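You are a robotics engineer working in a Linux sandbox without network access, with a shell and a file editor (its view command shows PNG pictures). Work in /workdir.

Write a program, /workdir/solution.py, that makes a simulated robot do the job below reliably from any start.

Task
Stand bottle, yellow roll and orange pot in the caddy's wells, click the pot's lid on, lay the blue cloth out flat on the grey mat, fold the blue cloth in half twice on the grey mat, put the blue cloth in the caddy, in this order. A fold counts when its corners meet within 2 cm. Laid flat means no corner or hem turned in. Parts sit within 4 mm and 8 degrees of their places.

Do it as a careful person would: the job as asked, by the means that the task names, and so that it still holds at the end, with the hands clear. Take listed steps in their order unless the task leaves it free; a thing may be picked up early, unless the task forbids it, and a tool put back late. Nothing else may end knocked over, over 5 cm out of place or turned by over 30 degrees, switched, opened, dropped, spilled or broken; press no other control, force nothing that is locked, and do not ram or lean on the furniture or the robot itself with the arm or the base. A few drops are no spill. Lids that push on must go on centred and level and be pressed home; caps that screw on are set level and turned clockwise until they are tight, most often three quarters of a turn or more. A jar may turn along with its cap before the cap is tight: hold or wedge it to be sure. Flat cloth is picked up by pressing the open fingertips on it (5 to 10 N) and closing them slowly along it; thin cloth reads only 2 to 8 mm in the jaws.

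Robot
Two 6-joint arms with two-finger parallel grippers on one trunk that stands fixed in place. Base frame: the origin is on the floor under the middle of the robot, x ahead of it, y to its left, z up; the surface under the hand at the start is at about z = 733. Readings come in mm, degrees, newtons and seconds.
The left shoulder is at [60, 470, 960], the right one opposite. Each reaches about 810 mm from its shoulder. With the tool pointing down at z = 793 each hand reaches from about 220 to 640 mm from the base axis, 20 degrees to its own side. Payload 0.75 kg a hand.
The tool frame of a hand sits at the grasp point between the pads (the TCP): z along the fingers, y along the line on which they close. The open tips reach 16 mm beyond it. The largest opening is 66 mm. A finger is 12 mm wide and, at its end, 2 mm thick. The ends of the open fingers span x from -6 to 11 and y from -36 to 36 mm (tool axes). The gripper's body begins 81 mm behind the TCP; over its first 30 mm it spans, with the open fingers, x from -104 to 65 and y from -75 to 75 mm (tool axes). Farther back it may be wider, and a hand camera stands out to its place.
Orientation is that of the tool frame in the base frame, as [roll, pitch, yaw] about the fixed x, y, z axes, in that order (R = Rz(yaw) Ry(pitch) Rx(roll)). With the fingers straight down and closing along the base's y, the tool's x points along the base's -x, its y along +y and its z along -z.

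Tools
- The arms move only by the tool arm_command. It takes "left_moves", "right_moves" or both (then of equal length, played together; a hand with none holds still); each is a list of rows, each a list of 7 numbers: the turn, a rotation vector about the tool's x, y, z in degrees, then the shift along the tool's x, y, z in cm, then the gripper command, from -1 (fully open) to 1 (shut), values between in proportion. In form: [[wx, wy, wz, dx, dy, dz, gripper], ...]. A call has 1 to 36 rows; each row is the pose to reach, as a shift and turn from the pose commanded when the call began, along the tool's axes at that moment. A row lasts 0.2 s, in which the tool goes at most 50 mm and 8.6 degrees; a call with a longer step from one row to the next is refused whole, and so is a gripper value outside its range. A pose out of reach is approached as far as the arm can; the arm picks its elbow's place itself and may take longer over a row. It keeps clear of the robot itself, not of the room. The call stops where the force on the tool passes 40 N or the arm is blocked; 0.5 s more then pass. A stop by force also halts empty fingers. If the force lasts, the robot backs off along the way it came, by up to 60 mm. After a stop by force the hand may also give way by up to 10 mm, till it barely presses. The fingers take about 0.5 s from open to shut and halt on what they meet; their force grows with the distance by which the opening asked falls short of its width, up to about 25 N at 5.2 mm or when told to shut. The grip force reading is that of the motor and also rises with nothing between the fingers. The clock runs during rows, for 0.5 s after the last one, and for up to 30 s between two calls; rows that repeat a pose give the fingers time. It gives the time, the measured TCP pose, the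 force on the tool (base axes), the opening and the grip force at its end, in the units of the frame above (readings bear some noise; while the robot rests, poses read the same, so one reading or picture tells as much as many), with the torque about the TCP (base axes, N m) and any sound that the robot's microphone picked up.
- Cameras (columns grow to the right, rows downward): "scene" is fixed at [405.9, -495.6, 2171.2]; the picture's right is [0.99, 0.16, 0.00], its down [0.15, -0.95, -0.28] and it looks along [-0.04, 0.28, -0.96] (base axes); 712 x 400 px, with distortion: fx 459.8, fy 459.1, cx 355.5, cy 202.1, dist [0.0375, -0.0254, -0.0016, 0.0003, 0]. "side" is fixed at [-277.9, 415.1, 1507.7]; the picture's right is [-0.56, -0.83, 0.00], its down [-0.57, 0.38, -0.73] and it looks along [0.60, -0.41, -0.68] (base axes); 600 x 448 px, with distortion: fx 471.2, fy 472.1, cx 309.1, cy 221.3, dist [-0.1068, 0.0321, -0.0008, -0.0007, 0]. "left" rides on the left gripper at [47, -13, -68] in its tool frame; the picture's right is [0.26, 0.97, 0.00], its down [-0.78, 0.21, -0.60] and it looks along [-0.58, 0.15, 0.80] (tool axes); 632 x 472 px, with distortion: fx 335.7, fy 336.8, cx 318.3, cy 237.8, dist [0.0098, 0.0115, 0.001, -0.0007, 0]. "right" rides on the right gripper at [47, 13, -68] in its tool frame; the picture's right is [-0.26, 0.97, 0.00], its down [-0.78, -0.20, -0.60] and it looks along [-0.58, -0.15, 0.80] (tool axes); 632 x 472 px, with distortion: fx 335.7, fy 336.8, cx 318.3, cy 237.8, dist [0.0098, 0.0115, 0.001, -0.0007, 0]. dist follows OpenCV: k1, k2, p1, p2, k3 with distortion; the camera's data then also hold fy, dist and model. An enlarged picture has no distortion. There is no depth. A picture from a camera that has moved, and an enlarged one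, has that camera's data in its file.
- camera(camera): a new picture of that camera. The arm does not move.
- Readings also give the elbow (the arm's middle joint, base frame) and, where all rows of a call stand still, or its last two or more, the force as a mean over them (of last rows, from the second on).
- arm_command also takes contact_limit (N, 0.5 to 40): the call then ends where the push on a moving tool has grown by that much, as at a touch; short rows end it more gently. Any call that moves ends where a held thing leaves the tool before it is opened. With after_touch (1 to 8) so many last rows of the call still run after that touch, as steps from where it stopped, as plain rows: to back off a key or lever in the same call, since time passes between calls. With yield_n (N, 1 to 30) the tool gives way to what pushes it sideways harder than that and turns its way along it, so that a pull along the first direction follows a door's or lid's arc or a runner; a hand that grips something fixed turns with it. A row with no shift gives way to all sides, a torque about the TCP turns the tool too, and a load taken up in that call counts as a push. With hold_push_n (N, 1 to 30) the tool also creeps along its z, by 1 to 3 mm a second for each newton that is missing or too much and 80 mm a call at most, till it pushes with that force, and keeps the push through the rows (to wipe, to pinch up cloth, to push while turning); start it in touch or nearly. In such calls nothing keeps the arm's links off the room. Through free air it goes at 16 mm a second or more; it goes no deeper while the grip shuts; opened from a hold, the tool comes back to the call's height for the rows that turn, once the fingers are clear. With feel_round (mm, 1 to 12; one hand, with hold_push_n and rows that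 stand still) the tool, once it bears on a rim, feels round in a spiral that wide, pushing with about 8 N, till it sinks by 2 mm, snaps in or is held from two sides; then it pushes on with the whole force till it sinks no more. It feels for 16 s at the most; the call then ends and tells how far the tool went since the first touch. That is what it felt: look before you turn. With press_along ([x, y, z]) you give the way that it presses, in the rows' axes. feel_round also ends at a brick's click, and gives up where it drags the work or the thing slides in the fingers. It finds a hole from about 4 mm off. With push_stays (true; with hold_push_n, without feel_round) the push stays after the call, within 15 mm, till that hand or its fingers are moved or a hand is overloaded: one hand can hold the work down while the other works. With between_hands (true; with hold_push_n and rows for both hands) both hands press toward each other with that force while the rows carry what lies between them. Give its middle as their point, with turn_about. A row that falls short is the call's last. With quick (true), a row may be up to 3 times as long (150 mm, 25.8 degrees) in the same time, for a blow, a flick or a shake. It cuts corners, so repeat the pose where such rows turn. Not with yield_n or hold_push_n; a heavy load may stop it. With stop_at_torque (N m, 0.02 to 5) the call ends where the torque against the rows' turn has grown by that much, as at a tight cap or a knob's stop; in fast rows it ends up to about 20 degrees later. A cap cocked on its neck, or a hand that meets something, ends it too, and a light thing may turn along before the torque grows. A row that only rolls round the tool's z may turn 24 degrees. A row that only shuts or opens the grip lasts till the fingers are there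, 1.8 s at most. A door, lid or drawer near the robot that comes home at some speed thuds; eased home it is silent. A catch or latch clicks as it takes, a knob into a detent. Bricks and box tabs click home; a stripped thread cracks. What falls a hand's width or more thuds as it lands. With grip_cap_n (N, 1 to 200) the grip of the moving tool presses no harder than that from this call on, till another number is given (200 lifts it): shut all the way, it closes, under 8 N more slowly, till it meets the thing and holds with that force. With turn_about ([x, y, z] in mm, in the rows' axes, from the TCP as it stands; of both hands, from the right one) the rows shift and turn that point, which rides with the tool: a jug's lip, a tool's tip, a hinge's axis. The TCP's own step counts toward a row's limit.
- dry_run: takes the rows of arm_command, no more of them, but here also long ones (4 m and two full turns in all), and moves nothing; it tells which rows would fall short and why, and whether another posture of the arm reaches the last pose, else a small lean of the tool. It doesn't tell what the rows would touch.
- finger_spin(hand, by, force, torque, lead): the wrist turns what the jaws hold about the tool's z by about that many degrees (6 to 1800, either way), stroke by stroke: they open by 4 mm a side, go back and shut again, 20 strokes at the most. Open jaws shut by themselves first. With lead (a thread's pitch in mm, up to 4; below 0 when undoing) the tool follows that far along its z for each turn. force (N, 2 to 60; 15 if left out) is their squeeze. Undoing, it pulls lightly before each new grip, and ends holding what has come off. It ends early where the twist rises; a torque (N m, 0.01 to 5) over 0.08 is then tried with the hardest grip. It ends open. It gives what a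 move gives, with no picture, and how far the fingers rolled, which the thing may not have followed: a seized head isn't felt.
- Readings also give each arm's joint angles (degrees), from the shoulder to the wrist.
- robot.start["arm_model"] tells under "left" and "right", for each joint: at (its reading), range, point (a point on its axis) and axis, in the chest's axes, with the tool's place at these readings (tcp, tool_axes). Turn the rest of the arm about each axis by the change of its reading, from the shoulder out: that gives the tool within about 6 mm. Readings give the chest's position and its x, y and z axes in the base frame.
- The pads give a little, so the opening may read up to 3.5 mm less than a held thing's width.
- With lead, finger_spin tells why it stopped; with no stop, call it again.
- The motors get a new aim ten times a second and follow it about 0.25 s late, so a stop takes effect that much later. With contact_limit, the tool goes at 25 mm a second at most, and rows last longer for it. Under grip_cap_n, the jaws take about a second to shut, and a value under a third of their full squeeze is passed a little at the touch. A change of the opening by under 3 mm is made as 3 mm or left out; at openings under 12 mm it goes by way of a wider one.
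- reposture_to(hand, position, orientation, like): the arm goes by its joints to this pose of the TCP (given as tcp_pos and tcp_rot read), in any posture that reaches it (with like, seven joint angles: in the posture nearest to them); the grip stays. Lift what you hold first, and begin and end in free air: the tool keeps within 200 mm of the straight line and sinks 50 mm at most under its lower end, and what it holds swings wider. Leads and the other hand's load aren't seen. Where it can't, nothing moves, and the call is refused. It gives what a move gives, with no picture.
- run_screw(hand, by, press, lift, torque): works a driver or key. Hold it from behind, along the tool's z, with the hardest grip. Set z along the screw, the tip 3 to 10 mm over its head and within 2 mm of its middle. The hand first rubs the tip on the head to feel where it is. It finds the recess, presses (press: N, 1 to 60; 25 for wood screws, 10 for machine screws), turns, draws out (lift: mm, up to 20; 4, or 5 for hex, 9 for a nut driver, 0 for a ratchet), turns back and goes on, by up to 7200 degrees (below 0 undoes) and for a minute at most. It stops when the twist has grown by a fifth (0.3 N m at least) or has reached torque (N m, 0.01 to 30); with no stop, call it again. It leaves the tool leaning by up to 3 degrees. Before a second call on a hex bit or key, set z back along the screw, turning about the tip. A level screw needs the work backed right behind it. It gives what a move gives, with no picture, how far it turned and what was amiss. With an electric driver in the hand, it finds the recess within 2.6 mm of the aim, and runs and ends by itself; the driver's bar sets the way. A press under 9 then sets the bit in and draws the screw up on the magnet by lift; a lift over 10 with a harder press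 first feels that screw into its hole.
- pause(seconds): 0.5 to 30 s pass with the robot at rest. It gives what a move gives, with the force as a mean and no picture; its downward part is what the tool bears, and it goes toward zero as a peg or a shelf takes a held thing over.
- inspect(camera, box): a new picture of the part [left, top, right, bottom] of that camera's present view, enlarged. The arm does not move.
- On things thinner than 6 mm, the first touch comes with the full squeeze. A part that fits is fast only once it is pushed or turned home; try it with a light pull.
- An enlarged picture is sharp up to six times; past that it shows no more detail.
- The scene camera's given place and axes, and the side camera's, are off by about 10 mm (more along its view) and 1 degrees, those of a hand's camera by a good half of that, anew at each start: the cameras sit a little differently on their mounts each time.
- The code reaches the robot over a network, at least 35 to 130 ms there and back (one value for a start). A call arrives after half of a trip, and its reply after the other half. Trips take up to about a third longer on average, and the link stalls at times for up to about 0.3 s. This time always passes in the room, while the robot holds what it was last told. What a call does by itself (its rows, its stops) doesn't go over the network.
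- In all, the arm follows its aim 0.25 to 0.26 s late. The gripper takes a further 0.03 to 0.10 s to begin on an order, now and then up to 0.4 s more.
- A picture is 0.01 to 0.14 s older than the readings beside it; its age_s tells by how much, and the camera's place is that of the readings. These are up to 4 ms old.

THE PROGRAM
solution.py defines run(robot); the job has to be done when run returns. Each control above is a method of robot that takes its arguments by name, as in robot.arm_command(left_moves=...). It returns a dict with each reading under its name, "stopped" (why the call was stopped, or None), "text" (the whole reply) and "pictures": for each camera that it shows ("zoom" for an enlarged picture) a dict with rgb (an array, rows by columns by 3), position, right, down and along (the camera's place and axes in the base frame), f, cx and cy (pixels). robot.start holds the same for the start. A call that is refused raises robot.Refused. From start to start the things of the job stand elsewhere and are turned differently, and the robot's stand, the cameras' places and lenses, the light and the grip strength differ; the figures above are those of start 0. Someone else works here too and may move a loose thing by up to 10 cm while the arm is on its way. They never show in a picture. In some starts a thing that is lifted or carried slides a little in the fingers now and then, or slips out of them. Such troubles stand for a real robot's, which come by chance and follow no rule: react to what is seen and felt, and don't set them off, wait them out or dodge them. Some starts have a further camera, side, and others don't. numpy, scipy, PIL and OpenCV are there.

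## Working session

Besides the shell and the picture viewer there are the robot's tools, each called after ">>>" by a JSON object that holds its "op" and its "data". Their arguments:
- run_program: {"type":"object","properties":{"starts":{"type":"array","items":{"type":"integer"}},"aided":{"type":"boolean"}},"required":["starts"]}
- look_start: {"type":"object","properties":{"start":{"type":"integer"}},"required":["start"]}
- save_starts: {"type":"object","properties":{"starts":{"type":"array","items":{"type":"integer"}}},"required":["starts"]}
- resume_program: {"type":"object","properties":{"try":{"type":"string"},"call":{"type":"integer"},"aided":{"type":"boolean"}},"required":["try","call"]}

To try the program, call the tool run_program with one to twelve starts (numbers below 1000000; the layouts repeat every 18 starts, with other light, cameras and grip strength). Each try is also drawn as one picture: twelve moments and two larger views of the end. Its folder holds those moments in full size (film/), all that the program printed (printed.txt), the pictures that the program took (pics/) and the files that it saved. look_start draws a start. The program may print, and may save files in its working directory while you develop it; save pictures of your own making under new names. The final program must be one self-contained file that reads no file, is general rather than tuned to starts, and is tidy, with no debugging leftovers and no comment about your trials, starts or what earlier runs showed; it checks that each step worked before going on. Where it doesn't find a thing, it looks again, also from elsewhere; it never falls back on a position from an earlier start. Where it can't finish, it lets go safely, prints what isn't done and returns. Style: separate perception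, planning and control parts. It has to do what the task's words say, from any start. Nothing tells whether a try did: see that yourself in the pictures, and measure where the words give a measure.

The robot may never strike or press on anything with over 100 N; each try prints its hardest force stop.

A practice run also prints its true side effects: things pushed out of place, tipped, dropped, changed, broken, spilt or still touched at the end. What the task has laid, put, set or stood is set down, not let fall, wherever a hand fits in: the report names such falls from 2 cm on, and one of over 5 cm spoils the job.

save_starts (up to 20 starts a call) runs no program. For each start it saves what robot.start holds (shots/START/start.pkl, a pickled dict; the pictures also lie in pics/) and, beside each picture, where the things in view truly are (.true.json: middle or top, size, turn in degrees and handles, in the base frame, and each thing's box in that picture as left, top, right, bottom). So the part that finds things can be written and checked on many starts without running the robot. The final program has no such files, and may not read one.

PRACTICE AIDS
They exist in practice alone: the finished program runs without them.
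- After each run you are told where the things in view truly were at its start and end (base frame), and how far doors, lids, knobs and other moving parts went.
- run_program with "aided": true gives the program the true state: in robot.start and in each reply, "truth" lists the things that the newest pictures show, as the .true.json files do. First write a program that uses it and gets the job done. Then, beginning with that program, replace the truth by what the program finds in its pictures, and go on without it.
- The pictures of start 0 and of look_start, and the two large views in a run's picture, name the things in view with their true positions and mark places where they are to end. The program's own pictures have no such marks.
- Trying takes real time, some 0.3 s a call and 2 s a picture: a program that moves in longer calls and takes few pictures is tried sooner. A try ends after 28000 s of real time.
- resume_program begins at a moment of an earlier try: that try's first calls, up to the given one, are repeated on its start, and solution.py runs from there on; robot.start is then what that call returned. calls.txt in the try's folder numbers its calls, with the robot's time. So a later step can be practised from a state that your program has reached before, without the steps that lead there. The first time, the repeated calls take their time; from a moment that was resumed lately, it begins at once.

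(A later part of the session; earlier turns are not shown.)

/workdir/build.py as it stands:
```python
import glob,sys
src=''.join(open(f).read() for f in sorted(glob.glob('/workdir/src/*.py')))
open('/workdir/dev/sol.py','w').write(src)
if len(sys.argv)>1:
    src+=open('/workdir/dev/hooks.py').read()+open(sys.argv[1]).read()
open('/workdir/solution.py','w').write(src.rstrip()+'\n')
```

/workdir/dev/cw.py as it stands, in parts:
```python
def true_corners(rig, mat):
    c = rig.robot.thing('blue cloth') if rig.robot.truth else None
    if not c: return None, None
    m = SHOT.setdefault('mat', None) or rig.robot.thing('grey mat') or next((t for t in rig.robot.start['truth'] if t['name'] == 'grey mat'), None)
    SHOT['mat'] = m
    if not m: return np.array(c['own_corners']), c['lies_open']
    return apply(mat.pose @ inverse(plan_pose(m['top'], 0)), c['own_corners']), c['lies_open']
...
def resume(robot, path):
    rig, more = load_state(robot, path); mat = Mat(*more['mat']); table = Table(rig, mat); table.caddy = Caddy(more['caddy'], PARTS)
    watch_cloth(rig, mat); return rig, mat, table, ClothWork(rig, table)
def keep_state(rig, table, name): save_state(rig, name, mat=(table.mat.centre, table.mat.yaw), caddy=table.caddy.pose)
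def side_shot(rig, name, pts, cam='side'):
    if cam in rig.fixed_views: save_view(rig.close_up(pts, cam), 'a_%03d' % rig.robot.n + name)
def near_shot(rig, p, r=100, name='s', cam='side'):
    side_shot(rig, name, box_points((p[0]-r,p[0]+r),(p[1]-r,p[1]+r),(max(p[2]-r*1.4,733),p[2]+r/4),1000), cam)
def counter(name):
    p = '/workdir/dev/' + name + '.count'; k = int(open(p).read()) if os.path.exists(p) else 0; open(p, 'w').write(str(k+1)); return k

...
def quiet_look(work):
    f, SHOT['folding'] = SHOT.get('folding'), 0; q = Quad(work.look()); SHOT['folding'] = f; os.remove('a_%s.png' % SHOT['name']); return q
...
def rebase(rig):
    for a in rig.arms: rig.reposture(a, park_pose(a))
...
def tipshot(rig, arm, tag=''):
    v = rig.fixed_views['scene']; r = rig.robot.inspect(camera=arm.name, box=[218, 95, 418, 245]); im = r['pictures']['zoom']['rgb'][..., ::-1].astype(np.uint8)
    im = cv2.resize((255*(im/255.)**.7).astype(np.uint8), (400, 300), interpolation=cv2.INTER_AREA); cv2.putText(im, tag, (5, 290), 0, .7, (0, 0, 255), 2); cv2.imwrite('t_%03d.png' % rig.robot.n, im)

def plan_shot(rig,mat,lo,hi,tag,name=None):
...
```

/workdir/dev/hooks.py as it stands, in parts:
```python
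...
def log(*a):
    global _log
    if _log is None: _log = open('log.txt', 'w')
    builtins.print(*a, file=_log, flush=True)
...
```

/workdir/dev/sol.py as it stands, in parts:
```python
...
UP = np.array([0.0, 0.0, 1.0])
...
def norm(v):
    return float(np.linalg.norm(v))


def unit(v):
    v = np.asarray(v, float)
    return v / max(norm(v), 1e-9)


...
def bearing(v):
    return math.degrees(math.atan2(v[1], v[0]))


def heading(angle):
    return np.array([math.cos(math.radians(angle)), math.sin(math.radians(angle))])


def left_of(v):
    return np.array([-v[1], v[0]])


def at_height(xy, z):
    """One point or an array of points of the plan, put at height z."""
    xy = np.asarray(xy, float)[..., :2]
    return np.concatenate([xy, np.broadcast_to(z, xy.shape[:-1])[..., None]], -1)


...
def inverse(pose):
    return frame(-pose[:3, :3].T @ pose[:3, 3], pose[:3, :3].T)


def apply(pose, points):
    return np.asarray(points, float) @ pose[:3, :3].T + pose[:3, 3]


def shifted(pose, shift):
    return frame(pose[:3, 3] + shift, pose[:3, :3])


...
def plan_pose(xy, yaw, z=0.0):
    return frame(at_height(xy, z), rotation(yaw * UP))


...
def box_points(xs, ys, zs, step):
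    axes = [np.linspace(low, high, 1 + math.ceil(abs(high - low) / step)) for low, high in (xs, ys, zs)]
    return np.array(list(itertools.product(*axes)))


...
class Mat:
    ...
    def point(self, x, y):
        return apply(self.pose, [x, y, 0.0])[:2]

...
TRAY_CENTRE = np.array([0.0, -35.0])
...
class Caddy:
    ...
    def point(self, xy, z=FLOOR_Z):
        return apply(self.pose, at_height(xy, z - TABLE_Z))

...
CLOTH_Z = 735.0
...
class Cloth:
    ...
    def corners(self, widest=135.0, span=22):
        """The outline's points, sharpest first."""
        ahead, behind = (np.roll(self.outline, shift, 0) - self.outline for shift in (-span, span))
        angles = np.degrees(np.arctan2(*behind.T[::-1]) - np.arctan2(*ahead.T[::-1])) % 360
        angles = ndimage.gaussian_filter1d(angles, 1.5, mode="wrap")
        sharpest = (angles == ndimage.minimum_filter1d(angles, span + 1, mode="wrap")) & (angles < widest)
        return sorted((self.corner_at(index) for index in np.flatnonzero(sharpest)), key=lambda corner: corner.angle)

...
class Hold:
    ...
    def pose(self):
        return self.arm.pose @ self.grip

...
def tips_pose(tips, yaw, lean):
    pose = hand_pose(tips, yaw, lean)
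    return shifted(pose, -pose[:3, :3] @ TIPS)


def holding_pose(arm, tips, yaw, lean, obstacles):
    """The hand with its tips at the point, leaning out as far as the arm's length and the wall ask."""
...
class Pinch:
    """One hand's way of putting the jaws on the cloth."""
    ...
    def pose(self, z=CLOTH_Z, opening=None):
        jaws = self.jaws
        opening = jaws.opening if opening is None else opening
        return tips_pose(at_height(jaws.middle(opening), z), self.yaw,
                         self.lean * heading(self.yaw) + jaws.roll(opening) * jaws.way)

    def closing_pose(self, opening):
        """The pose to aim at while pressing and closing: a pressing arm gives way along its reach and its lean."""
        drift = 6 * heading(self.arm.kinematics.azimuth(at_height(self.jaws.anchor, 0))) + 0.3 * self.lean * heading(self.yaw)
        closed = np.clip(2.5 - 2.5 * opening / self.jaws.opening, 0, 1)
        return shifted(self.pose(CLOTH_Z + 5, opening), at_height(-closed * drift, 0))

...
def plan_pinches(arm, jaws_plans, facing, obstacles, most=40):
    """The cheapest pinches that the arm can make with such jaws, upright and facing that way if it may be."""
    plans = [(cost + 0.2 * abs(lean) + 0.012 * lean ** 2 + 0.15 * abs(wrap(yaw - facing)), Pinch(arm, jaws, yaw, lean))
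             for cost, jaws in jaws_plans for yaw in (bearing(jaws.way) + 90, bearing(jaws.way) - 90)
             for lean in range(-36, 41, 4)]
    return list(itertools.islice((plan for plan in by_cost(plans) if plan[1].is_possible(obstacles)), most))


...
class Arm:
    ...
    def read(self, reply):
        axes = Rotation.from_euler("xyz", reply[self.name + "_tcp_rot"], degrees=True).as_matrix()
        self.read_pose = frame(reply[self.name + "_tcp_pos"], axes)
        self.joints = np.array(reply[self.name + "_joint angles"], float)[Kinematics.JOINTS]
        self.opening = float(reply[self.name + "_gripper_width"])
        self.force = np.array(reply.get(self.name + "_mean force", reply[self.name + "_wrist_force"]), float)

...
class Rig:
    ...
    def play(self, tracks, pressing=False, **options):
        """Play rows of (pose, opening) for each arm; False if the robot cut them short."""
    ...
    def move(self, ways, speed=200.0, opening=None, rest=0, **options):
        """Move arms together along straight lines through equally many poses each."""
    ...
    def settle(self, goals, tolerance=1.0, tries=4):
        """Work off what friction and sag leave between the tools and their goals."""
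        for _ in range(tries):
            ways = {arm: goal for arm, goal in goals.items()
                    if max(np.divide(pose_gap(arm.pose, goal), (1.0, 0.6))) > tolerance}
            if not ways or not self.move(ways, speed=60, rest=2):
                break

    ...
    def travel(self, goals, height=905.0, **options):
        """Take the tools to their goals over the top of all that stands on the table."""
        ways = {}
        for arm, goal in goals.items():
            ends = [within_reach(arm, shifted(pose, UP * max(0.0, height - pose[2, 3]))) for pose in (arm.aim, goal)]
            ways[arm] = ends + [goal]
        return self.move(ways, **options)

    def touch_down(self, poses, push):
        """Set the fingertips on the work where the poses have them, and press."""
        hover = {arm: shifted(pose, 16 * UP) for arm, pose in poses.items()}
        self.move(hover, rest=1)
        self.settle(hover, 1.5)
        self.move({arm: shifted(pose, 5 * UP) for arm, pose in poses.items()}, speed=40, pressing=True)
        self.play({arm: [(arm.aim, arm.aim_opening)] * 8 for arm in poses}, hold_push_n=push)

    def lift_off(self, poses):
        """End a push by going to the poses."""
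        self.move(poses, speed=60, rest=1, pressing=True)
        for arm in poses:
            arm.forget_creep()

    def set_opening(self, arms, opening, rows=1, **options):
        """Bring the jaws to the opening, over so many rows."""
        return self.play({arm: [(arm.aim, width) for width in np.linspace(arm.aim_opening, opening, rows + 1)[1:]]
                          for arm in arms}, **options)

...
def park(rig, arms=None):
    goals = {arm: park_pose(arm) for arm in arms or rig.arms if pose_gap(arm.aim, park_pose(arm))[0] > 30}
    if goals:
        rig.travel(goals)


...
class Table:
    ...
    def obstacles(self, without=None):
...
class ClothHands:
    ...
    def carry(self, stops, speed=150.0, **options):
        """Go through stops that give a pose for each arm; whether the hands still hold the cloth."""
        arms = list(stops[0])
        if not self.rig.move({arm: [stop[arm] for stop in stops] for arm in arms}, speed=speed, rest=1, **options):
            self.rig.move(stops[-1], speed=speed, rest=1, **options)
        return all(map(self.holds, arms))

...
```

```bash
cd /workdir && cat > dev/e84.py <<'E'
exec(open('/workdir/dev/cw.py').read())
V=[[('cross',22,66,9),('cross',28,66,9),('cross',48,66,10),('diag',45,66,10)]]
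class MidJaws(Jaws):
    def __init__(s,c,way,op): s.edge=s.anchor=c; s.way=way; s.opening=op; s.depth=op
    held=property(lambda s:s.anchor)
    def middle(s,w): return s.anchor
    def roll(s,w): return 0.
def run(robot):
    rig,mat,table,work=resume(robot,'/workdir/runs/098_start40/folded0.pkl'); rebase(rig); H=work.hands; a=rig.right; ob=table.obstacles()
    v=counter('e84')
    def TC(): rig.robot.camera(camera='scene'); return true_corners(rig,mat)[0]
    for dr,d,op,press in V[v%len(V)]:
        q=quiet_look(work); O=q.corners[1]; u=unit(unit(q.corners[0]-O)+unit(q.corners[2]-O))
        j=MidJaws(O+d*u,u if dr=='diag' else left_of(u),op); H.PRESS=press
        p=plan_pinches(a,[(0,j)],bearing(-u),ob)[0][1]; F=inverse(plan_pose(O,bearing(u),734)); C0=TC()
        rig.travel({a:p.pose(CLOTH_Z+40)},height=880,opening=op); rig.touch_down({a:p.pose()},press); tipshot(rig,a,'down')
        for ws in (np.linspace(op,30,11)[1:],np.linspace(30,0,10)[1:]):
            rig.play({a:[(p.closing_pose(w),w) for w in ws]},hold_push_n=press); tipshot(rig,a,'%.1f'%a.opening)
        o=a.opening; rig.lift_off({a:shifted(p.pose(CLOTH_Z+42,0),at_height(15*u,0))}); C1=TC(); tips=a.tips
        tipshot(rig,a,'%s %d %.1f'%(dr,d,a.opening))
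        rig.move({a:p.pose(CLOTH_Z+4,0)},speed=60,pressing=True); rig.set_opening([a],66,rows=6,pressing=True); rig.move({a:p.pose(CLOTH_Z+45,66)},pressing=True)
        C2=TC(); G=lambda C:'%.0f'%max(norm(x-y) for x,y in itertools.combinations(C,2)); I=lambda C:apply(F,C).round().astype(int).tolist()
        log(dr,d,press,'lean',p.lean,'open',o,'\n  before',I(C0),G(C0),'\n  lifted',I(C1),G(C1),'tips',I(tips),'\n  after ',I(C2),G(C2))
        park(rig); plan_shot(rig,mat,q.corners.mean(0)-110,q.corners.mean(0)+110,'end')
E
python3 build.py dev/e84.py; cat montage.py; cat last.sh
```

```text
import sys,cv2,numpy as np
def montage(paths,out,cols=3,w=None,labels=True):
    ims=[cv2.imread(p) if isinstance(p,str) else p for p in paths]
    if w: ims=[cv2.resize(im,(w,int(im.shape[0]*w/im.shape[1])),interpolation=cv2.INTER_AREA) for im in ims]
    H=max(i.shape[0] for i in ims);W=max(i.shape[1] for i in ims)
    rows=(len(ims)+cols-1)//cols
    g=np.zeros((rows*H,cols*W,3),np.uint8)
    for k,im in enumerate(ims):
        r,c=divmod(k,cols); im=im.copy()
        if labels and isinstance(paths[k],str): cv2.putText(im,paths[k].split('/')[-1][:-4],(3,14),0,0.5,(0,0,255),1,cv2.LINE_AA)
        g[r*H:r*H+im.shape[0],c*W:c*W+im.shape[1]]=im
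    cv2.imwrite(out,g)
if __name__=='__main__':
    montage(sys.argv[4:],sys.argv[1],int(sys.argv[2]),int(sys.argv[3]) or None)
d=$(ls -d /workdir/runs/* | tail -1); echo $d; cut -c1-${W:-220} $d/log.txt | tail -${N:-70}; tail -5 $d/printed.txt | cut -c1-300
f=$(ls $d/${1:-a}*.png 2>/dev/null); [ -n "$f" ] && python3 /workdir/montage.py /workdir/pics/m.png ${2:-3} ${3:-500} $f
```

>>> {"op": "resume_program", "data": {"try": "098_start40", "call": 578, "aided": true}}

```text
start 40: the program ran to its end; ended at 830 s after 103 calls; force stops 0; side effects: none; picture: runs/112_start40/film.png
truly, at the start (base frame, mm): caddy middle [445.0, -421.0, 745.0], turned 124.0 degrees; small cleaner bottle middle [378.0, 152.0, 782.0], turned -74.0 degrees; bag roll middle [413.0, 332.0, 772.0], turned -99.0 degrees; shard pot middle [305.0, 357.0, 760.0], turned 19.0 degrees; shard pot lid middle [272.0, 181.0, 743.0], turned -93.0 degrees; blue cloth middle [563.0, 232.0, 749.0], its own corners [[578.0, 329.0, 731.0], [577.0, 238.0, 731.0], [502.0, 91.0, 734.0], [646.0, 225.0, 732.0]], 27% lying open; grey mat top [425.0, -71.0, 733.0], turned -90.0 degrees; caddy top [474.0, -402.0, 734.0], turned 124.0 degrees
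truly, at the end (base frame, mm): caddy middle [445.0, -421.0, 745.0], turned 124.0 degrees; small cleaner bottle middle [403.0, -535.0, 786.0], turned -1.0 degrees; bag roll middle [320.0, -411.0, 776.0], turned -117.0 degrees; shard pot middle [360.0, -471.0, 764.0], turned -17.0 degrees; shard pot lid middle [360.0, -471.0, 801.0], turned -71.0 degrees; blue cloth middle [405.0, 1.0, 740.0], its own corners [[447.0, -58.0, 762.0], [476.0, -70.0, 734.0], [486.0, -25.0, 737.0], [470.0, -24.0, 740.0]], 24% lying open; grey mat top [425.0, -71.0, 733.0], turned -90.0 degrees; caddy top [474.0, -401.0, 734.0], turned 124.0 degrees
truly, parts that move: white order box left back ear turns from 90 (shut) to 0 (open) degrees: 0 at the start, 0 to 0 on the way, 0 at the end; white order box left lid wing turns from 90 (shut) to 0 (open) degrees: 0 at the start, 0 to 0 on the way, 0 at the end; white order box left side turns from 90 (shut) to 0 (open) degrees: 0 at the start, 0 to 0 on the way, 0 at the end; white order box left front ear turns from 90 (shut) to 0 (open) degrees: -0 at the start, -0 to -0 on the way, -0 at the end; white order box lid turns from 90 (shut) to 0 (open) degrees: -0 at the start, -0 to -0 on the way, -0 at the end; white order box back wall turns from 90 (shut) to 0 (open) degrees: -0 at the start, -0 to -0 on the way, -0 at the end; white order box lid flap turns from 90 (shut) to 0 (open) degrees: 0 at the start, 0 to 0 on the way, 0 at the end
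```

```bash
cd /workdir && sh last.sh t 4 400 | grep -v LOOK
```

```text
/workdir/runs/112_start40
cross 22 9 lean 0 open 3.4 
  before [[7, 6, 9], [6, 6, 0], [6, 2, 1], [3, -2, 4]] 10 
  lifted [[25, 5, 32], [11, -12, 3], [29, 2, 22], [27, 2, 21]] 36 tips [36, 4, 11] 
  after  [[8, -9, 24], [2, -14, 0], [14, -12, 11], [7, -18, 15]] 25
cross 28 9 lean 0 open 3.8 
  before [[7, 8, 24], [0, 4, 0], [13, 4, 11], [5, -1, 15]] 25 
  lifted [[29, 3, 47], [11, -16, 0], [32, -1, 25], [34, 0, 37]] 54 tips [45, 1, 14] 
  after  [[6, -6, 36], [-1, -19, 0], [15, -7, 14], [13, -17, 30]] 39
cross 48 10 lean 0 open 5.7 
  before [[4, 13, 36], [-5, 1, 0], [12, 10, 14], [9, 0, 30]] 39 
  lifted [[23, 14, 53], [5, 7, 5], [21, 1, 31], [28, -1, 48]] 52 tips [63, 3, 11] 
  after  [[2, 10, 46], [-10, 3, 2], [6, -3, 31], [7, -5, 42]] 46
diag 45 10 lean 0 open 2.7 
  before [[13, 6, 46], [1, -1, 2], [18, -7, 31], [19, -9, 42]] 46 
  lifted [[57, -6, 47], [-7, -1, 1], [15, -36, 12], [36, -26, 24]] 80 tips [60, 0, 17] 
  after  [[36, 8, 29], [6, -1, 0], [28, -42, 3], [40, -32, 6]] 57
```

View /workdir/pics/m.png

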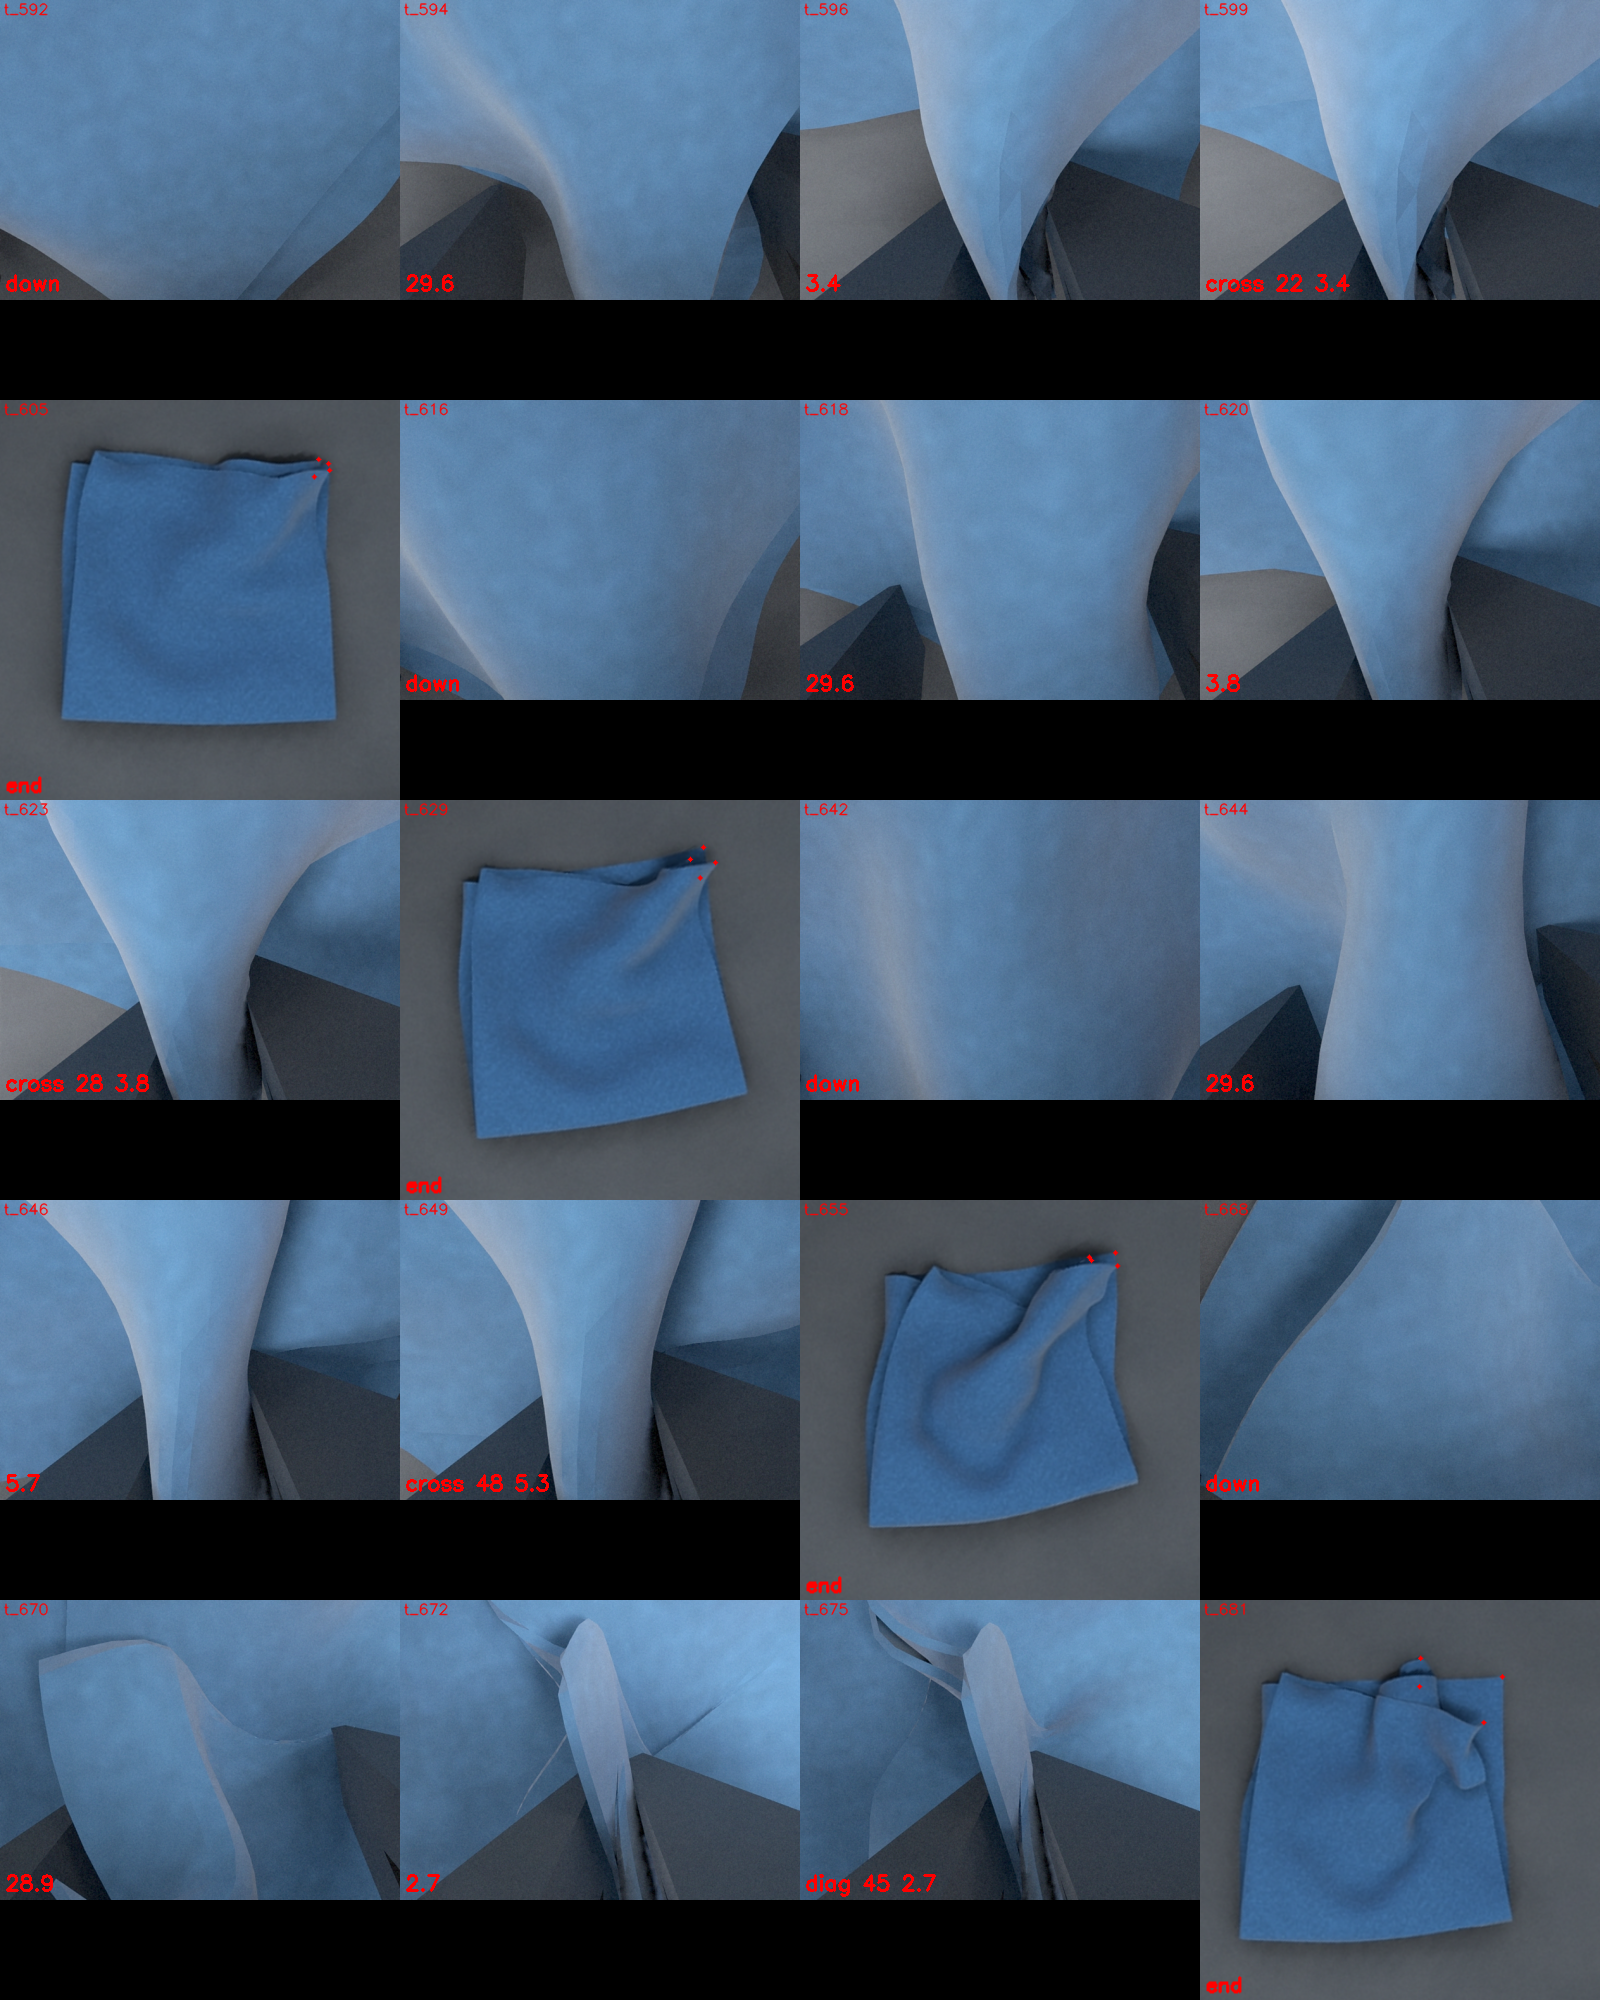

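```bash
cd /workdir && cat > dev/e85.py <<'E'
exec(open('/workdir/dev/cw.py').read())
class MidJaws(Jaws):
    def __init__(s,c,way,op): s.edge=s.anchor=c; s.way=way; s.opening=op; s.depth=op
    held=property(lambda s:s.anchor)
    def middle(s,w): return s.anchor
    def roll(s,w): return 0.
def shove(rig,a,c0,y0,c1,y1,op=60,push=4.):
    P=lambda s,z:tips_pose(at_height(c0+s*(c1-c0),z),y0+s*(y1-y0),np.zeros(2))
    rig.travel({a:P(0,CLOTH_Z+40)},height=880,opening=op); rig.touch_down({a:P(0,CLOTH_Z+4)},push)
    n=int(max(norm(c1-c0)/9,abs(y1-y0)/4,4)); rig.play({a:[(P(s,CLOTH_Z+9),op) for s in list(np.linspace(0,1,n+1)[1:])+[1,1]]},hold_push_n=push)
    rig.lift_off({a:P(1,CLOTH_Z+55)})
def run(robot):
    rig,mat,table,work=resume(robot,'/workdir/runs/098_start40/folded0.pkl'); rebase(rig); H=work.hands; a=rig.right; ob=table.obstacles()
    def TC(): rig.robot.camera(camera='scene'); return true_corners(rig,mat)[0]
    G=lambda C:'%.0f'%max(norm(x-y) for x,y in itertools.combinations(C,2))
    q=quiet_look(work); O=q.corners[1]; c=q.corners.mean(0); out=heading(mat.yaw-90); E=mat.point(-80,-185); log('mat',mat.centre,mat.yaw,'E',E)
    F=inverse(plan_pose(E,bearing(-out),733)); I=lambda C:apply(F,C).round().astype(int).tolist()
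    goal=E+30*out; r=norm(O-c); y0=bearing(O-c); log('before',I(TC()),G(TC()),y0)
    shove(rig,a,c,y0+90,goal-r*out,bearing(out)+90); q=quiet_look(work); C=plan_shot(rig,mat,q.corners.mean(0)-125,q.corners.mean(0)+125,'shoved'); log('shoved',I(C),G(C),I(at_height(q.corners,733)))
    keep_state(rig,table,'shoved'); log('call',rig.robot.n)
    O=max(q.corners,key=lambda p:p@out); press=9; op=66
    j=MidJaws(O+((E-O)@out+8)*out,left_of(out),op); p=plan_pinches(a,[(0,j)],bearing(out),ob)[0][1]; log('pinch',p.yaw,p.lean)
    rig.travel({a:p.pose(CLOTH_Z+40)},height=880,opening=op); rig.touch_down({a:p.pose(CLOTH_Z-3)},press); tipshot(rig,a,'down'); log('tips',I(a.tips)); near_shot(rig,a.tips,70)
    for ws in (np.linspace(op,30,11)[1:],np.linspace(30,0,10)[1:]):
        rig.play({a:[(p.pose(CLOTH_Z+2,w),w) for w in ws]},hold_push_n=press); tipshot(rig,a,'%.1f'%a.opening); log('tips',I(a.tips),a.opening,I(TC()))
    rig.lift_off({a:shifted(p.pose(CLOTH_Z+42,0),at_height(-15*out,0))}); C=TC(); tipshot(rig,a,'%.1f'%a.opening); log('lifted',I(a.tips),I(C),G(C))
E
python3 build.py dev/e85.py
```

```text
(no output)
```

>>> {"op": "resume_program", "data": {"try": "098_start40", "call": 578, "aided": true}}

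```text
start 40: the program ran to its end; ended at 742 s after 38 calls; force stops 0; side effects: sk cloth is still touched; picture: runs/113_start40/film.png
truly, at the start (base frame, mm): caddy middle [445.0, -421.0, 745.0], turned 124.0 degrees; small cleaner bottle middle [378.0, 152.0, 782.0], turned -74.0 degrees; bag roll middle [413.0, 332.0, 772.0], turned -99.0 degrees; shard pot middle [305.0, 357.0, 760.0], turned 19.0 degrees; shard pot lid middle [272.0, 181.0, 743.0], turned -93.0 degrees; blue cloth middle [563.0, 232.0, 749.0], its own corners [[578.0, 329.0, 731.0], [577.0, 238.0, 731.0], [502.0, 91.0, 734.0], [646.0, 225.0, 732.0]], 27% lying open; grey mat top [425.0, -71.0, 733.0], turned -90.0 degrees; caddy top [474.0, -402.0, 734.0], turned 124.0 degrees
truly, at the end (base frame, mm): caddy middle [445.0, -421.0, 745.0], turned 124.0 degrees; small cleaner bottle middle [403.0, -535.0, 786.0], turned -1.0 degrees; bag roll middle [320.0, -411.0, 776.0], turned -117.0 degrees; shard pot middle [360.0, -471.0, 764.0], turned -17.0 degrees; shard pot lid middle [360.0, -471.0, 801.0], turned -71.0 degrees; blue cloth middle [345.0, -179.0, 752.0], its own corners [[343.0, -253.0, 792.0], [344.0, -259.0, 777.0], [345.0, -256.0, 783.0], [345.0, -260.0, 786.0]], 22% lying open; grey mat top [425.0, -71.0, 733.0], turned -90.0 degrees; caddy top [474.0, -401.0, 734.0], turned 124.0 degrees; blue tablet carton middle [218.0, -655.0, 738.0], turned 3.0 degrees
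```

```bash
cd /workdir && sh last.sh '[ta]' 3 450 | grep -v LOOK
```

```text
/workdir/runs/113_start40
mat [431.9 -67. ] 0.3637645923700161 E [ 353.  -252.5]
before [[165, -97, 10], [164, -97, 1], [167, -100, 2], [167, -105, 5]] 10 -51.08843108055819
shoved [[-18, 3, 9], [-18, 4, 1], [-18, -1, 2], [-21, -4, 5]] 9 [[81, 108, 0], [-23, -1, 0], [80, -108, 0], [184, -4, 0]]
saved shoved at call 597 real 38
call 597
pinch -89.63623540762998 0
tips [-5, 1, 0]
   [text] 608 ['stopped in row 10 (right hand): the held thing left the tool; the commanded pose is now the measured one']
tips [-5, -3, 0] 29.3 [[-10, 10, 17], [-14, -2, 0], [-12, -9, 1], [-14, -6, 17]]
   [text] 611 ['stopped in row 8 (right hand): the held thing left the tool; the commanded pose is now the measured one']
tips [-6, -1, 0] 4.6 [[-10, 1, 17], [-15, 0, 3], [-13, -1, 8], [-16, -1, 11]]
lifted [6, 1, 41] [[3, 2, 59], [-3, 1, 44], [0, 0, 50], [-4, 0, 53]] 16
```

View /workdir/pics/m.png

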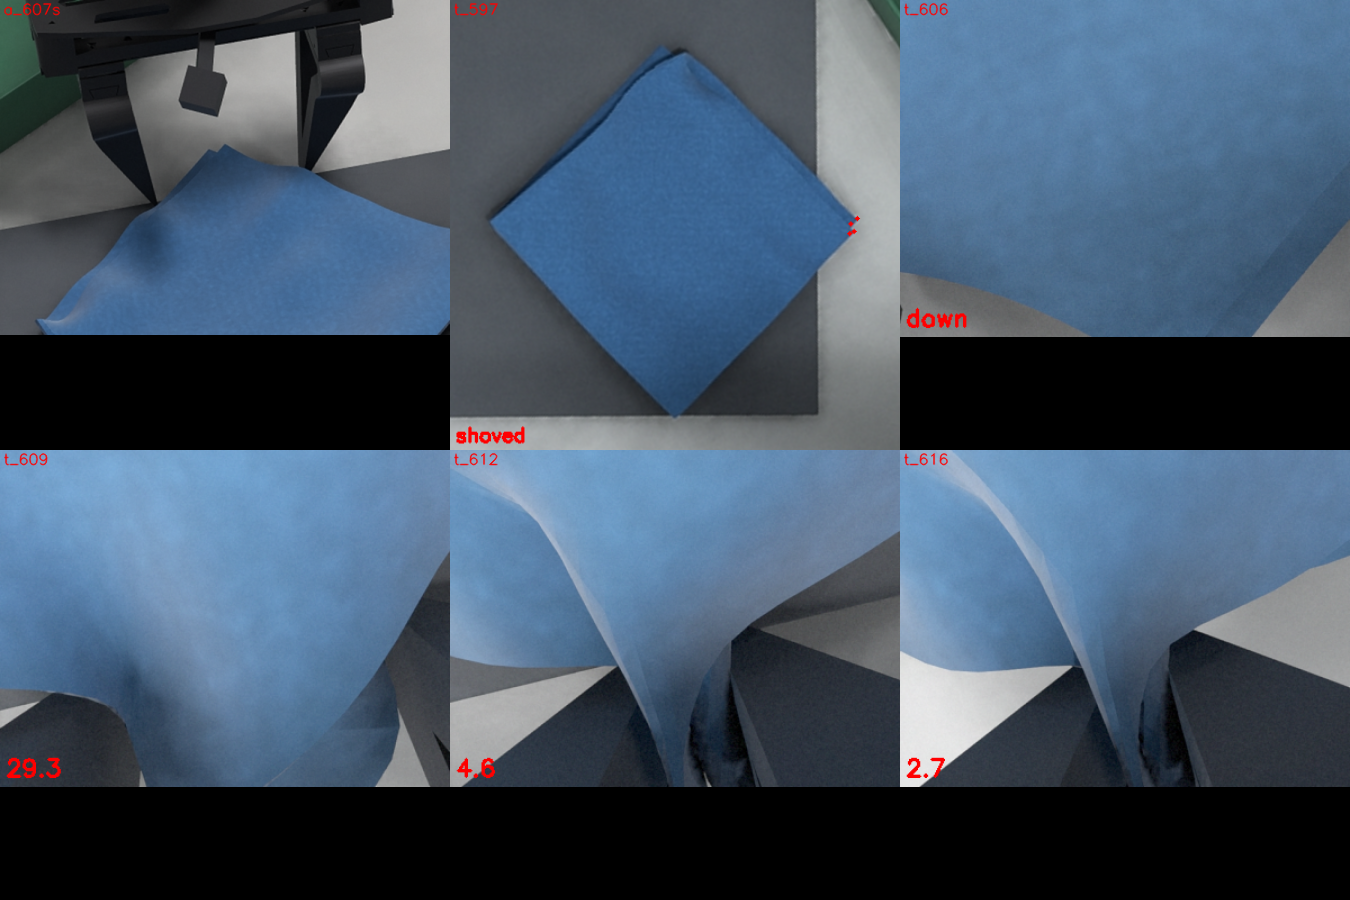

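```bash
cd /workdir && cat > dev/oh.py <<'E'
exec(open('/workdir/dev/cw.py').read())
class MidJaws(Jaws):
    def __init__(s,c,way,op): s.edge=s.anchor=c; s.way=way; s.opening=op; s.depth=op
    held=property(lambda s:s.anchor)
    def middle(s,w): return s.anchor
    def roll(s,w): return 0.
def shove(rig,a,c0,y0,c1,y1,op=60,push=4.):
    P=lambda s,z:tips_pose(at_height(c0+s*(c1-c0),z),y0+s*(y1-y0),np.zeros(2))
    rig.travel({a:P(0,CLOTH_Z+40)},height=880,opening=op); rig.touch_down({a:P(0,CLOTH_Z+4)},push)
    n=int(max(norm(c1-c0)/9,abs(y1-y0)/4,4)); rig.play({a:[(P(s,CLOTH_Z+9),op) for s in list(np.linspace(0,1,n+1)[1:])+[1,1]]},hold_push_n=push)
    rig.lift_off({a:P(1,CLOTH_Z+55)})
G=lambda C:'%.0f'%max(norm(x-y) for x,y in itertools.combinations(C,2))
def cross(rig,a,p,press,rows=18):
    op=p.jaws.opening
    rig.travel({a:p.pose(CLOTH_Z+40)},height=880,opening=op); rig.touch_down({a:p.pose(CLOTH_Z-3)},press); t=a.tips
    for _ in range(4):
        n=max(int(a.opening/op*rows),2)
        if rig.play({a:[(p.pose(CLOTH_Z+2,w),w) for w in np.linspace(a.opening,0,n+1)[1:]]},hold_push_n=press): break
    return t
E
cat > dev/e86.py <<'E'
exec(open('/workdir/dev/oh.py').read())
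def run(robot):
    rig,mat,table,work=resume(robot,'/workdir/runs/113_start40/shoved.pkl'); rebase(rig); H=work.hands; a=rig.right; ob=table.obstacles()
    def TC(): rig.robot.camera(camera='scene'); return true_corners(rig,mat)[0]
    q=quiet_look(work); out=heading(mat.yaw-90); E=mat.point(-80,-185)
    F=inverse(plan_pose(E,bearing(-out),733)); I=lambda C:apply(F,C).round().astype(int).tolist()
    O=max(q.corners,key=lambda p:p@out)
    j=MidJaws(O+((E-O)@out+9)*out,left_of(out),66); p=plan_pinches(a,[(0,j)],bearing(out),ob)[0][1]
    t=cross(rig,a,p,9); log('down',I(t),'shut',I(a.tips),a.opening)
    rig.lift_off({a:shifted(p.pose(CLOTH_Z+42,0),at_height(-15*out,0))}); C=TC(); tipshot(rig,a,'%.1f'%a.opening); log('lifted',I(a.tips),I(C),G(C))
    cad=table.caddy; c=cad.point(TRAY_CENTRE); wells=bearing(cad.point((0,0))-c); way=wells+45; log('way',way)
    F=inverse(plan_pose(c[:2],way,734)); yaw=way+p.yaw-bearing(out)
    def show(tag):
        p=a.tips; P=box_points((p[0]-170,p[0]+170),(p[1]-170,p[1]+170),(735,p[2]),1000); side_shot(rig,tag,P); C=true_corners(rig,mat)[0]; log(tag,I(a.tips),I(C),G(C),a.opening)
    S=lambda xy,z,y,lean=0:{a:holding_pose(a,at_height(xy,z),y,lean*heading(way),ob)}
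    W=[S(c[:2]+b*heading(way),734+h,yaw,20*min(k/3,1)) for k,(b,h) in enumerate(((-170,205),(-90,160),(0,85),(48,45),(85,22),(97,9)))]
    H.carry([S(j.anchor-30*out,803,p.yaw),S(j.anchor-90*out,970,p.yaw),S(c[:2]-170*heading(way),970,yaw)],speed=120); show('hang')
    H.carry(W[:3],speed=70); show('mid'); H.carry(W[3:],speed=70); rig.settle(W[-1],3,tries=2); show('in')
    rig.set_opening([a],30,rows=4,pressing=True); rig.move({a:shifted(a.aim,60*UP)},pressing=True); show('let'); park(rig)
    plan_shot(rig,mat,c[:2]-140,c[:2]+140,'end'); keep_state(rig,table,'in')
E
python3 build.py dev/e86.py
```

```text
(no output)
```

>>> {"op": "resume_program", "data": {"try": "113_start40", "call": 597, "aided": true}}

```text
start 40: the program ran to its end; ended at 772 s after 27 calls; force stops 0; side effects: none; picture: runs/114_start40/film.png
truly, at the start (base frame, mm): caddy middle [445.0, -421.0, 745.0], turned 124.0 degrees; small cleaner bottle middle [378.0, 152.0, 782.0], turned -74.0 degrees; bag roll middle [413.0, 332.0, 772.0], turned -99.0 degrees; shard pot middle [305.0, 357.0, 760.0], turned 19.0 degrees; shard pot lid middle [272.0, 181.0, 743.0], turned -93.0 degrees; blue cloth middle [563.0, 232.0, 749.0], its own corners [[578.0, 329.0, 731.0], [577.0, 238.0, 731.0], [502.0, 91.0, 734.0], [646.0, 225.0, 732.0]], 27% lying open; grey mat top [425.0, -71.0, 733.0], turned -90.0 degrees; caddy top [474.0, -402.0, 734.0], turned 124.0 degrees
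truly, at the end (base frame, mm): caddy middle [445.0, -421.0, 745.0], turned 124.0 degrees; small cleaner bottle middle [403.0, -535.0, 786.0], turned -1.0 degrees; bag roll middle [320.0, -411.0, 776.0], turned -117.0 degrees; shard pot middle [360.0, -471.0, 764.0], turned -17.0 degrees; shard pot lid middle [360.0, -471.0, 801.0], turned -71.0 degrees; blue cloth middle [472.0, -405.0, 739.0], its own corners [[445.0, -489.0, 757.0], [453.0, -501.0, 735.0], [451.0, -498.0, 737.0], [453.0, -500.0, 747.0]], 26% lying open; grey mat top [425.0, -71.0, 733.0], turned -90.0 degrees; caddy top [474.0, -401.0, 734.0], turned 124.0 degrees
truly, parts that move: white order box left lid wing turns from 90 (shut) to 0 (open) degrees: 0 at the start, 0 to 0 on the way, 0 at the end; white order box left back ear turns from 90 (shut) to 0 (open) degrees: 0 at the start, 0 to 0 on the way, 0 at the end; white order box lid flap turns from 90 (shut) to 0 (open) degrees: 0 at the start, 0 to 0 on the way, 0 at the end; white order box lid turns from 90 (shut) to 0 (open) degrees: -0 at the start, -0 to -0 on the way, -0 at the end; white order box left side turns from 90 (shut) to 0 (open) degrees: 0 at the start, 0 to 0 on the way, 0 at the end; white order box back wall turns from 90 (shut) to 0 (open) degrees: -0 at the start, -0 to -0 on the way, -0 at the end
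```

```bash
cd /workdir && sh last.sh '[ta]' 3 450 | grep -v LOOK
```

```text
/workdir/runs/114_start40
down [-10, -2, 0] shut [-10, -4, -3] 1.9
lifted [4, -1, 34] [[7, 0, 61], [4, -1, 37], [5, -1, 38], [3, -1, 49]] 24
way -100.73287598524115
hang [-171, -2, 233] [[-176, -2, 258], [-170, 0, 234], [-171, -1, 236], [-169, 0, 247]] 25 1.9
mid [-4, 1, 88] [[-14, -1, 111], [-4, 0, 90], [-5, 0, 90], [-5, 0, 102]] 23 1.9
in [99, -1, 7] [[85, -3, 29], [98, -3, 9], [97, -3, 10], [95, -3, 21]] 24 1.9
let [99, -3, 65] [[92, -12, 23], [102, -2, 1], [99, -5, 3], [101, -2, 13]] 26 30.0
saved in at call 624 real 109
```

View /workdir/pics/m.png

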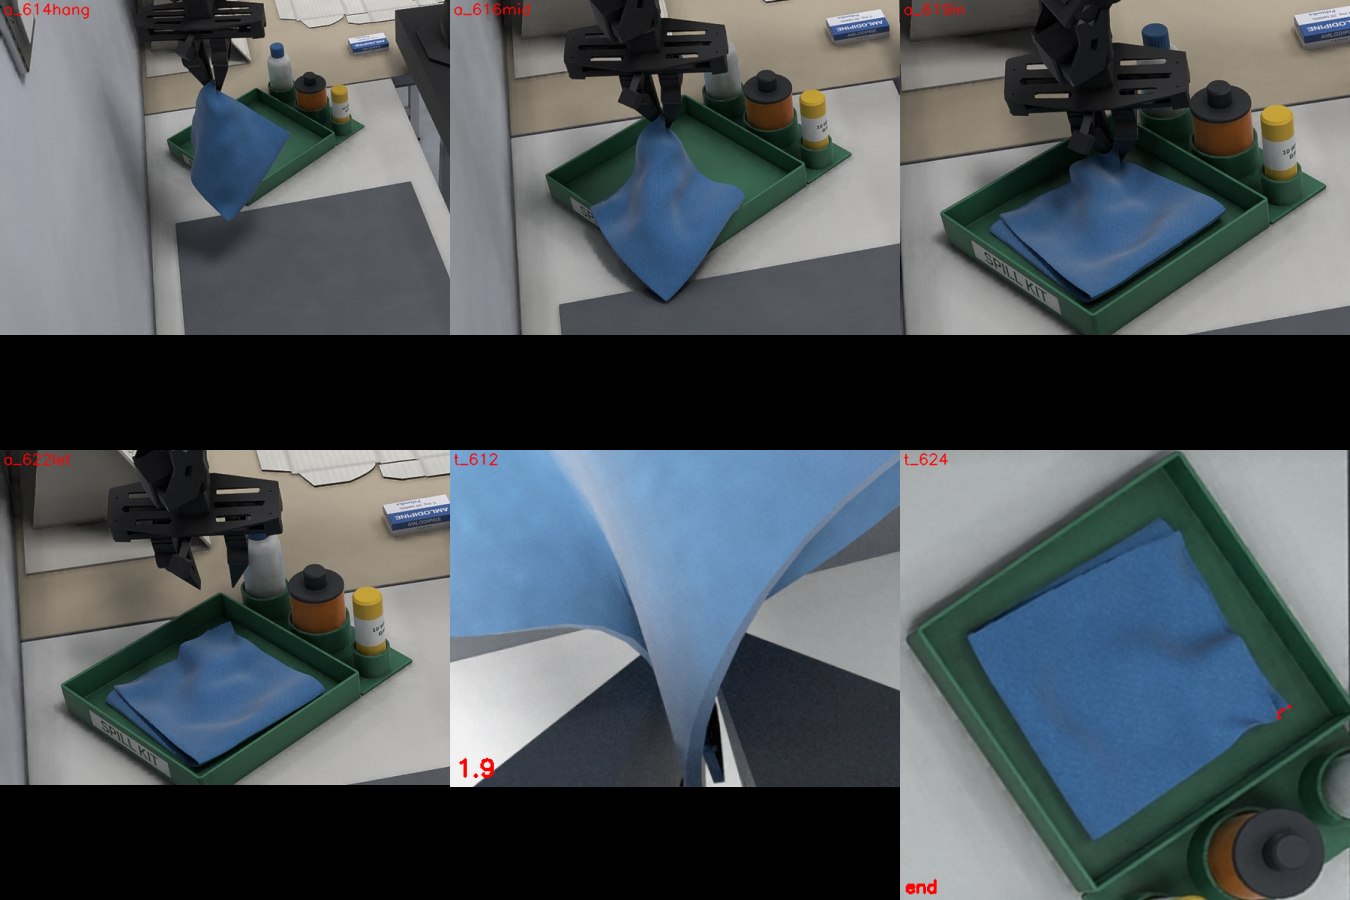

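```bash
cd /workdir && cat > dev/e87.py <<'E'
exec(open('/workdir/dev/oh.py').read())
def run(robot):
    rig,mat,table,work=resume(robot,'/workdir/runs/114_start40/in.pkl'); rebase(rig); H=work.hands; a=rig.right; ob=table.obstacles()
    def TC(): rig.robot.camera(camera='scene'); return true_corners(rig,mat)[0]
    cad=table.caddy; c=cad.point(TRAY_CENTRE); wells=bearing(cad.point((0,0))-c); way=wells+45; u=heading(way)
    F=inverse(plan_pose(c[:2],way,734)); I=lambda C:apply(F,C).round().astype(int).tolist()
    for d in (80,):
        j=MidJaws(c[:2]+d*u,left_of(u),50); p=Pinch(a,j,way,20)
        rig.travel({a:p.pose(CLOTH_Z+50,0)},height=880,opening=0); near_shot(rig,p.pose()[:3,3],60,'a'); rig.touch_down({a:p.pose(CLOTH_Z+4,0)},4.); C=TC(); log('down',I(a.tips),I(C),G(C)); tipshot(rig,a,'down')
        rig.play({a:[(p.pose(CLOTH_Z+9,w),w) for w in np.linspace(0,50,13)[1:]]},hold_push_n=4.); C=TC(); log('open',I(a.tips),I(C),G(C)); tipshot(rig,a,'open')
        rig.lift_off({a:p.pose(CLOTH_Z+60)}); near_shot(rig,p.pose()[:3,3],60,'b'); C=TC(); log('up',I(a.tips),I(C),G(C))
    park(rig); plan_shot(rig,mat,c[:2]-140,c[:2]+140,'end')
E
python3 build.py dev/e87.py
```

```text
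(no output)
```

>>> {"op": "resume_program", "data": {"try": "114_start40", "call": 624, "aided": true}}

```text
start 40: the program ran to its end; ended at 802 s after 21 calls; force stops 0; side effects: none; picture: runs/115_start40/film.png
truly, at the start (base frame, mm): caddy middle [445.0, -421.0, 745.0], turned 124.0 degrees; small cleaner bottle middle [378.0, 152.0, 782.0], turned -74.0 degrees; bag roll middle [413.0, 332.0, 772.0], turned -99.0 degrees; shard pot middle [305.0, 357.0, 760.0], turned 19.0 degrees; shard pot lid middle [272.0, 181.0, 743.0], turned -93.0 degrees; blue cloth middle [563.0, 232.0, 749.0], its own corners [[578.0, 329.0, 731.0], [577.0, 238.0, 731.0], [502.0, 91.0, 734.0], [646.0, 225.0, 732.0]], 27% lying open; grey mat top [425.0, -71.0, 733.0], turned -90.0 degrees; caddy top [474.0, -402.0, 734.0], turned 124.0 degrees
truly, at the end (base frame, mm): caddy middle [445.0, -421.0, 745.0], turned 124.0 degrees; small cleaner bottle middle [403.0, -535.0, 786.0], turned -1.0 degrees; bag roll middle [320.0, -411.0, 776.0], turned -117.0 degrees; shard pot middle [360.0, -471.0, 764.0], turned -17.0 degrees; shard pot lid middle [360.0, -471.0, 801.0], turned -71.0 degrees; blue cloth middle [472.0, -405.0, 738.0], its own corners [[443.0, -496.0, 745.0], [453.0, -502.0, 735.0], [452.0, -499.0, 737.0], [452.0, -503.0, 743.0]], 27% lying open; grey mat top [425.0, -71.0, 733.0], turned -90.0 degrees; caddy top [474.0, -401.0, 734.0], turned 124.0 degrees
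truly, parts that move: white order box left lid wing turns from 90 (shut) to 0 (open) degrees: 0 at the start, 0 to 0 on the way, 0 at the end; white order box left back ear turns from 90 (shut) to 0 (open) degrees: 0 at the start, 0 to 0 on the way, 0 at the end; white order box lid flap turns from 90 (shut) to 0 (open) degrees: 0 at the start, 0 to 0 on the way, 0 at the end; white order box lid turns from 90 (shut) to 0 (open) degrees: -0 at the start, -0 to -0 on the way, -0 at the end; white order box left side turns from 90 (shut) to 0 (open) degrees: 0 at the start, 0 to 0 on the way, 0 at the end
```

```bash
cd /workdir && sh last.sh '[ta]' 3 450 | grep -v LOOK
```

```text
/workdir/runs/115_start40
down [80, 0, 8] [[92, -6, 14], [103, -1, 1], [100, -4, 2], [104, -1, 7]] 17
open [82, 4, 8] [[98, -10, 12], [103, -2, 1], [100, -4, 4], [105, -2, 6]] 14
up [83, 0, 53] [[99, -13, 11], [103, -2, 1], [100, -4, 3], [104, -3, 9]] 15
```

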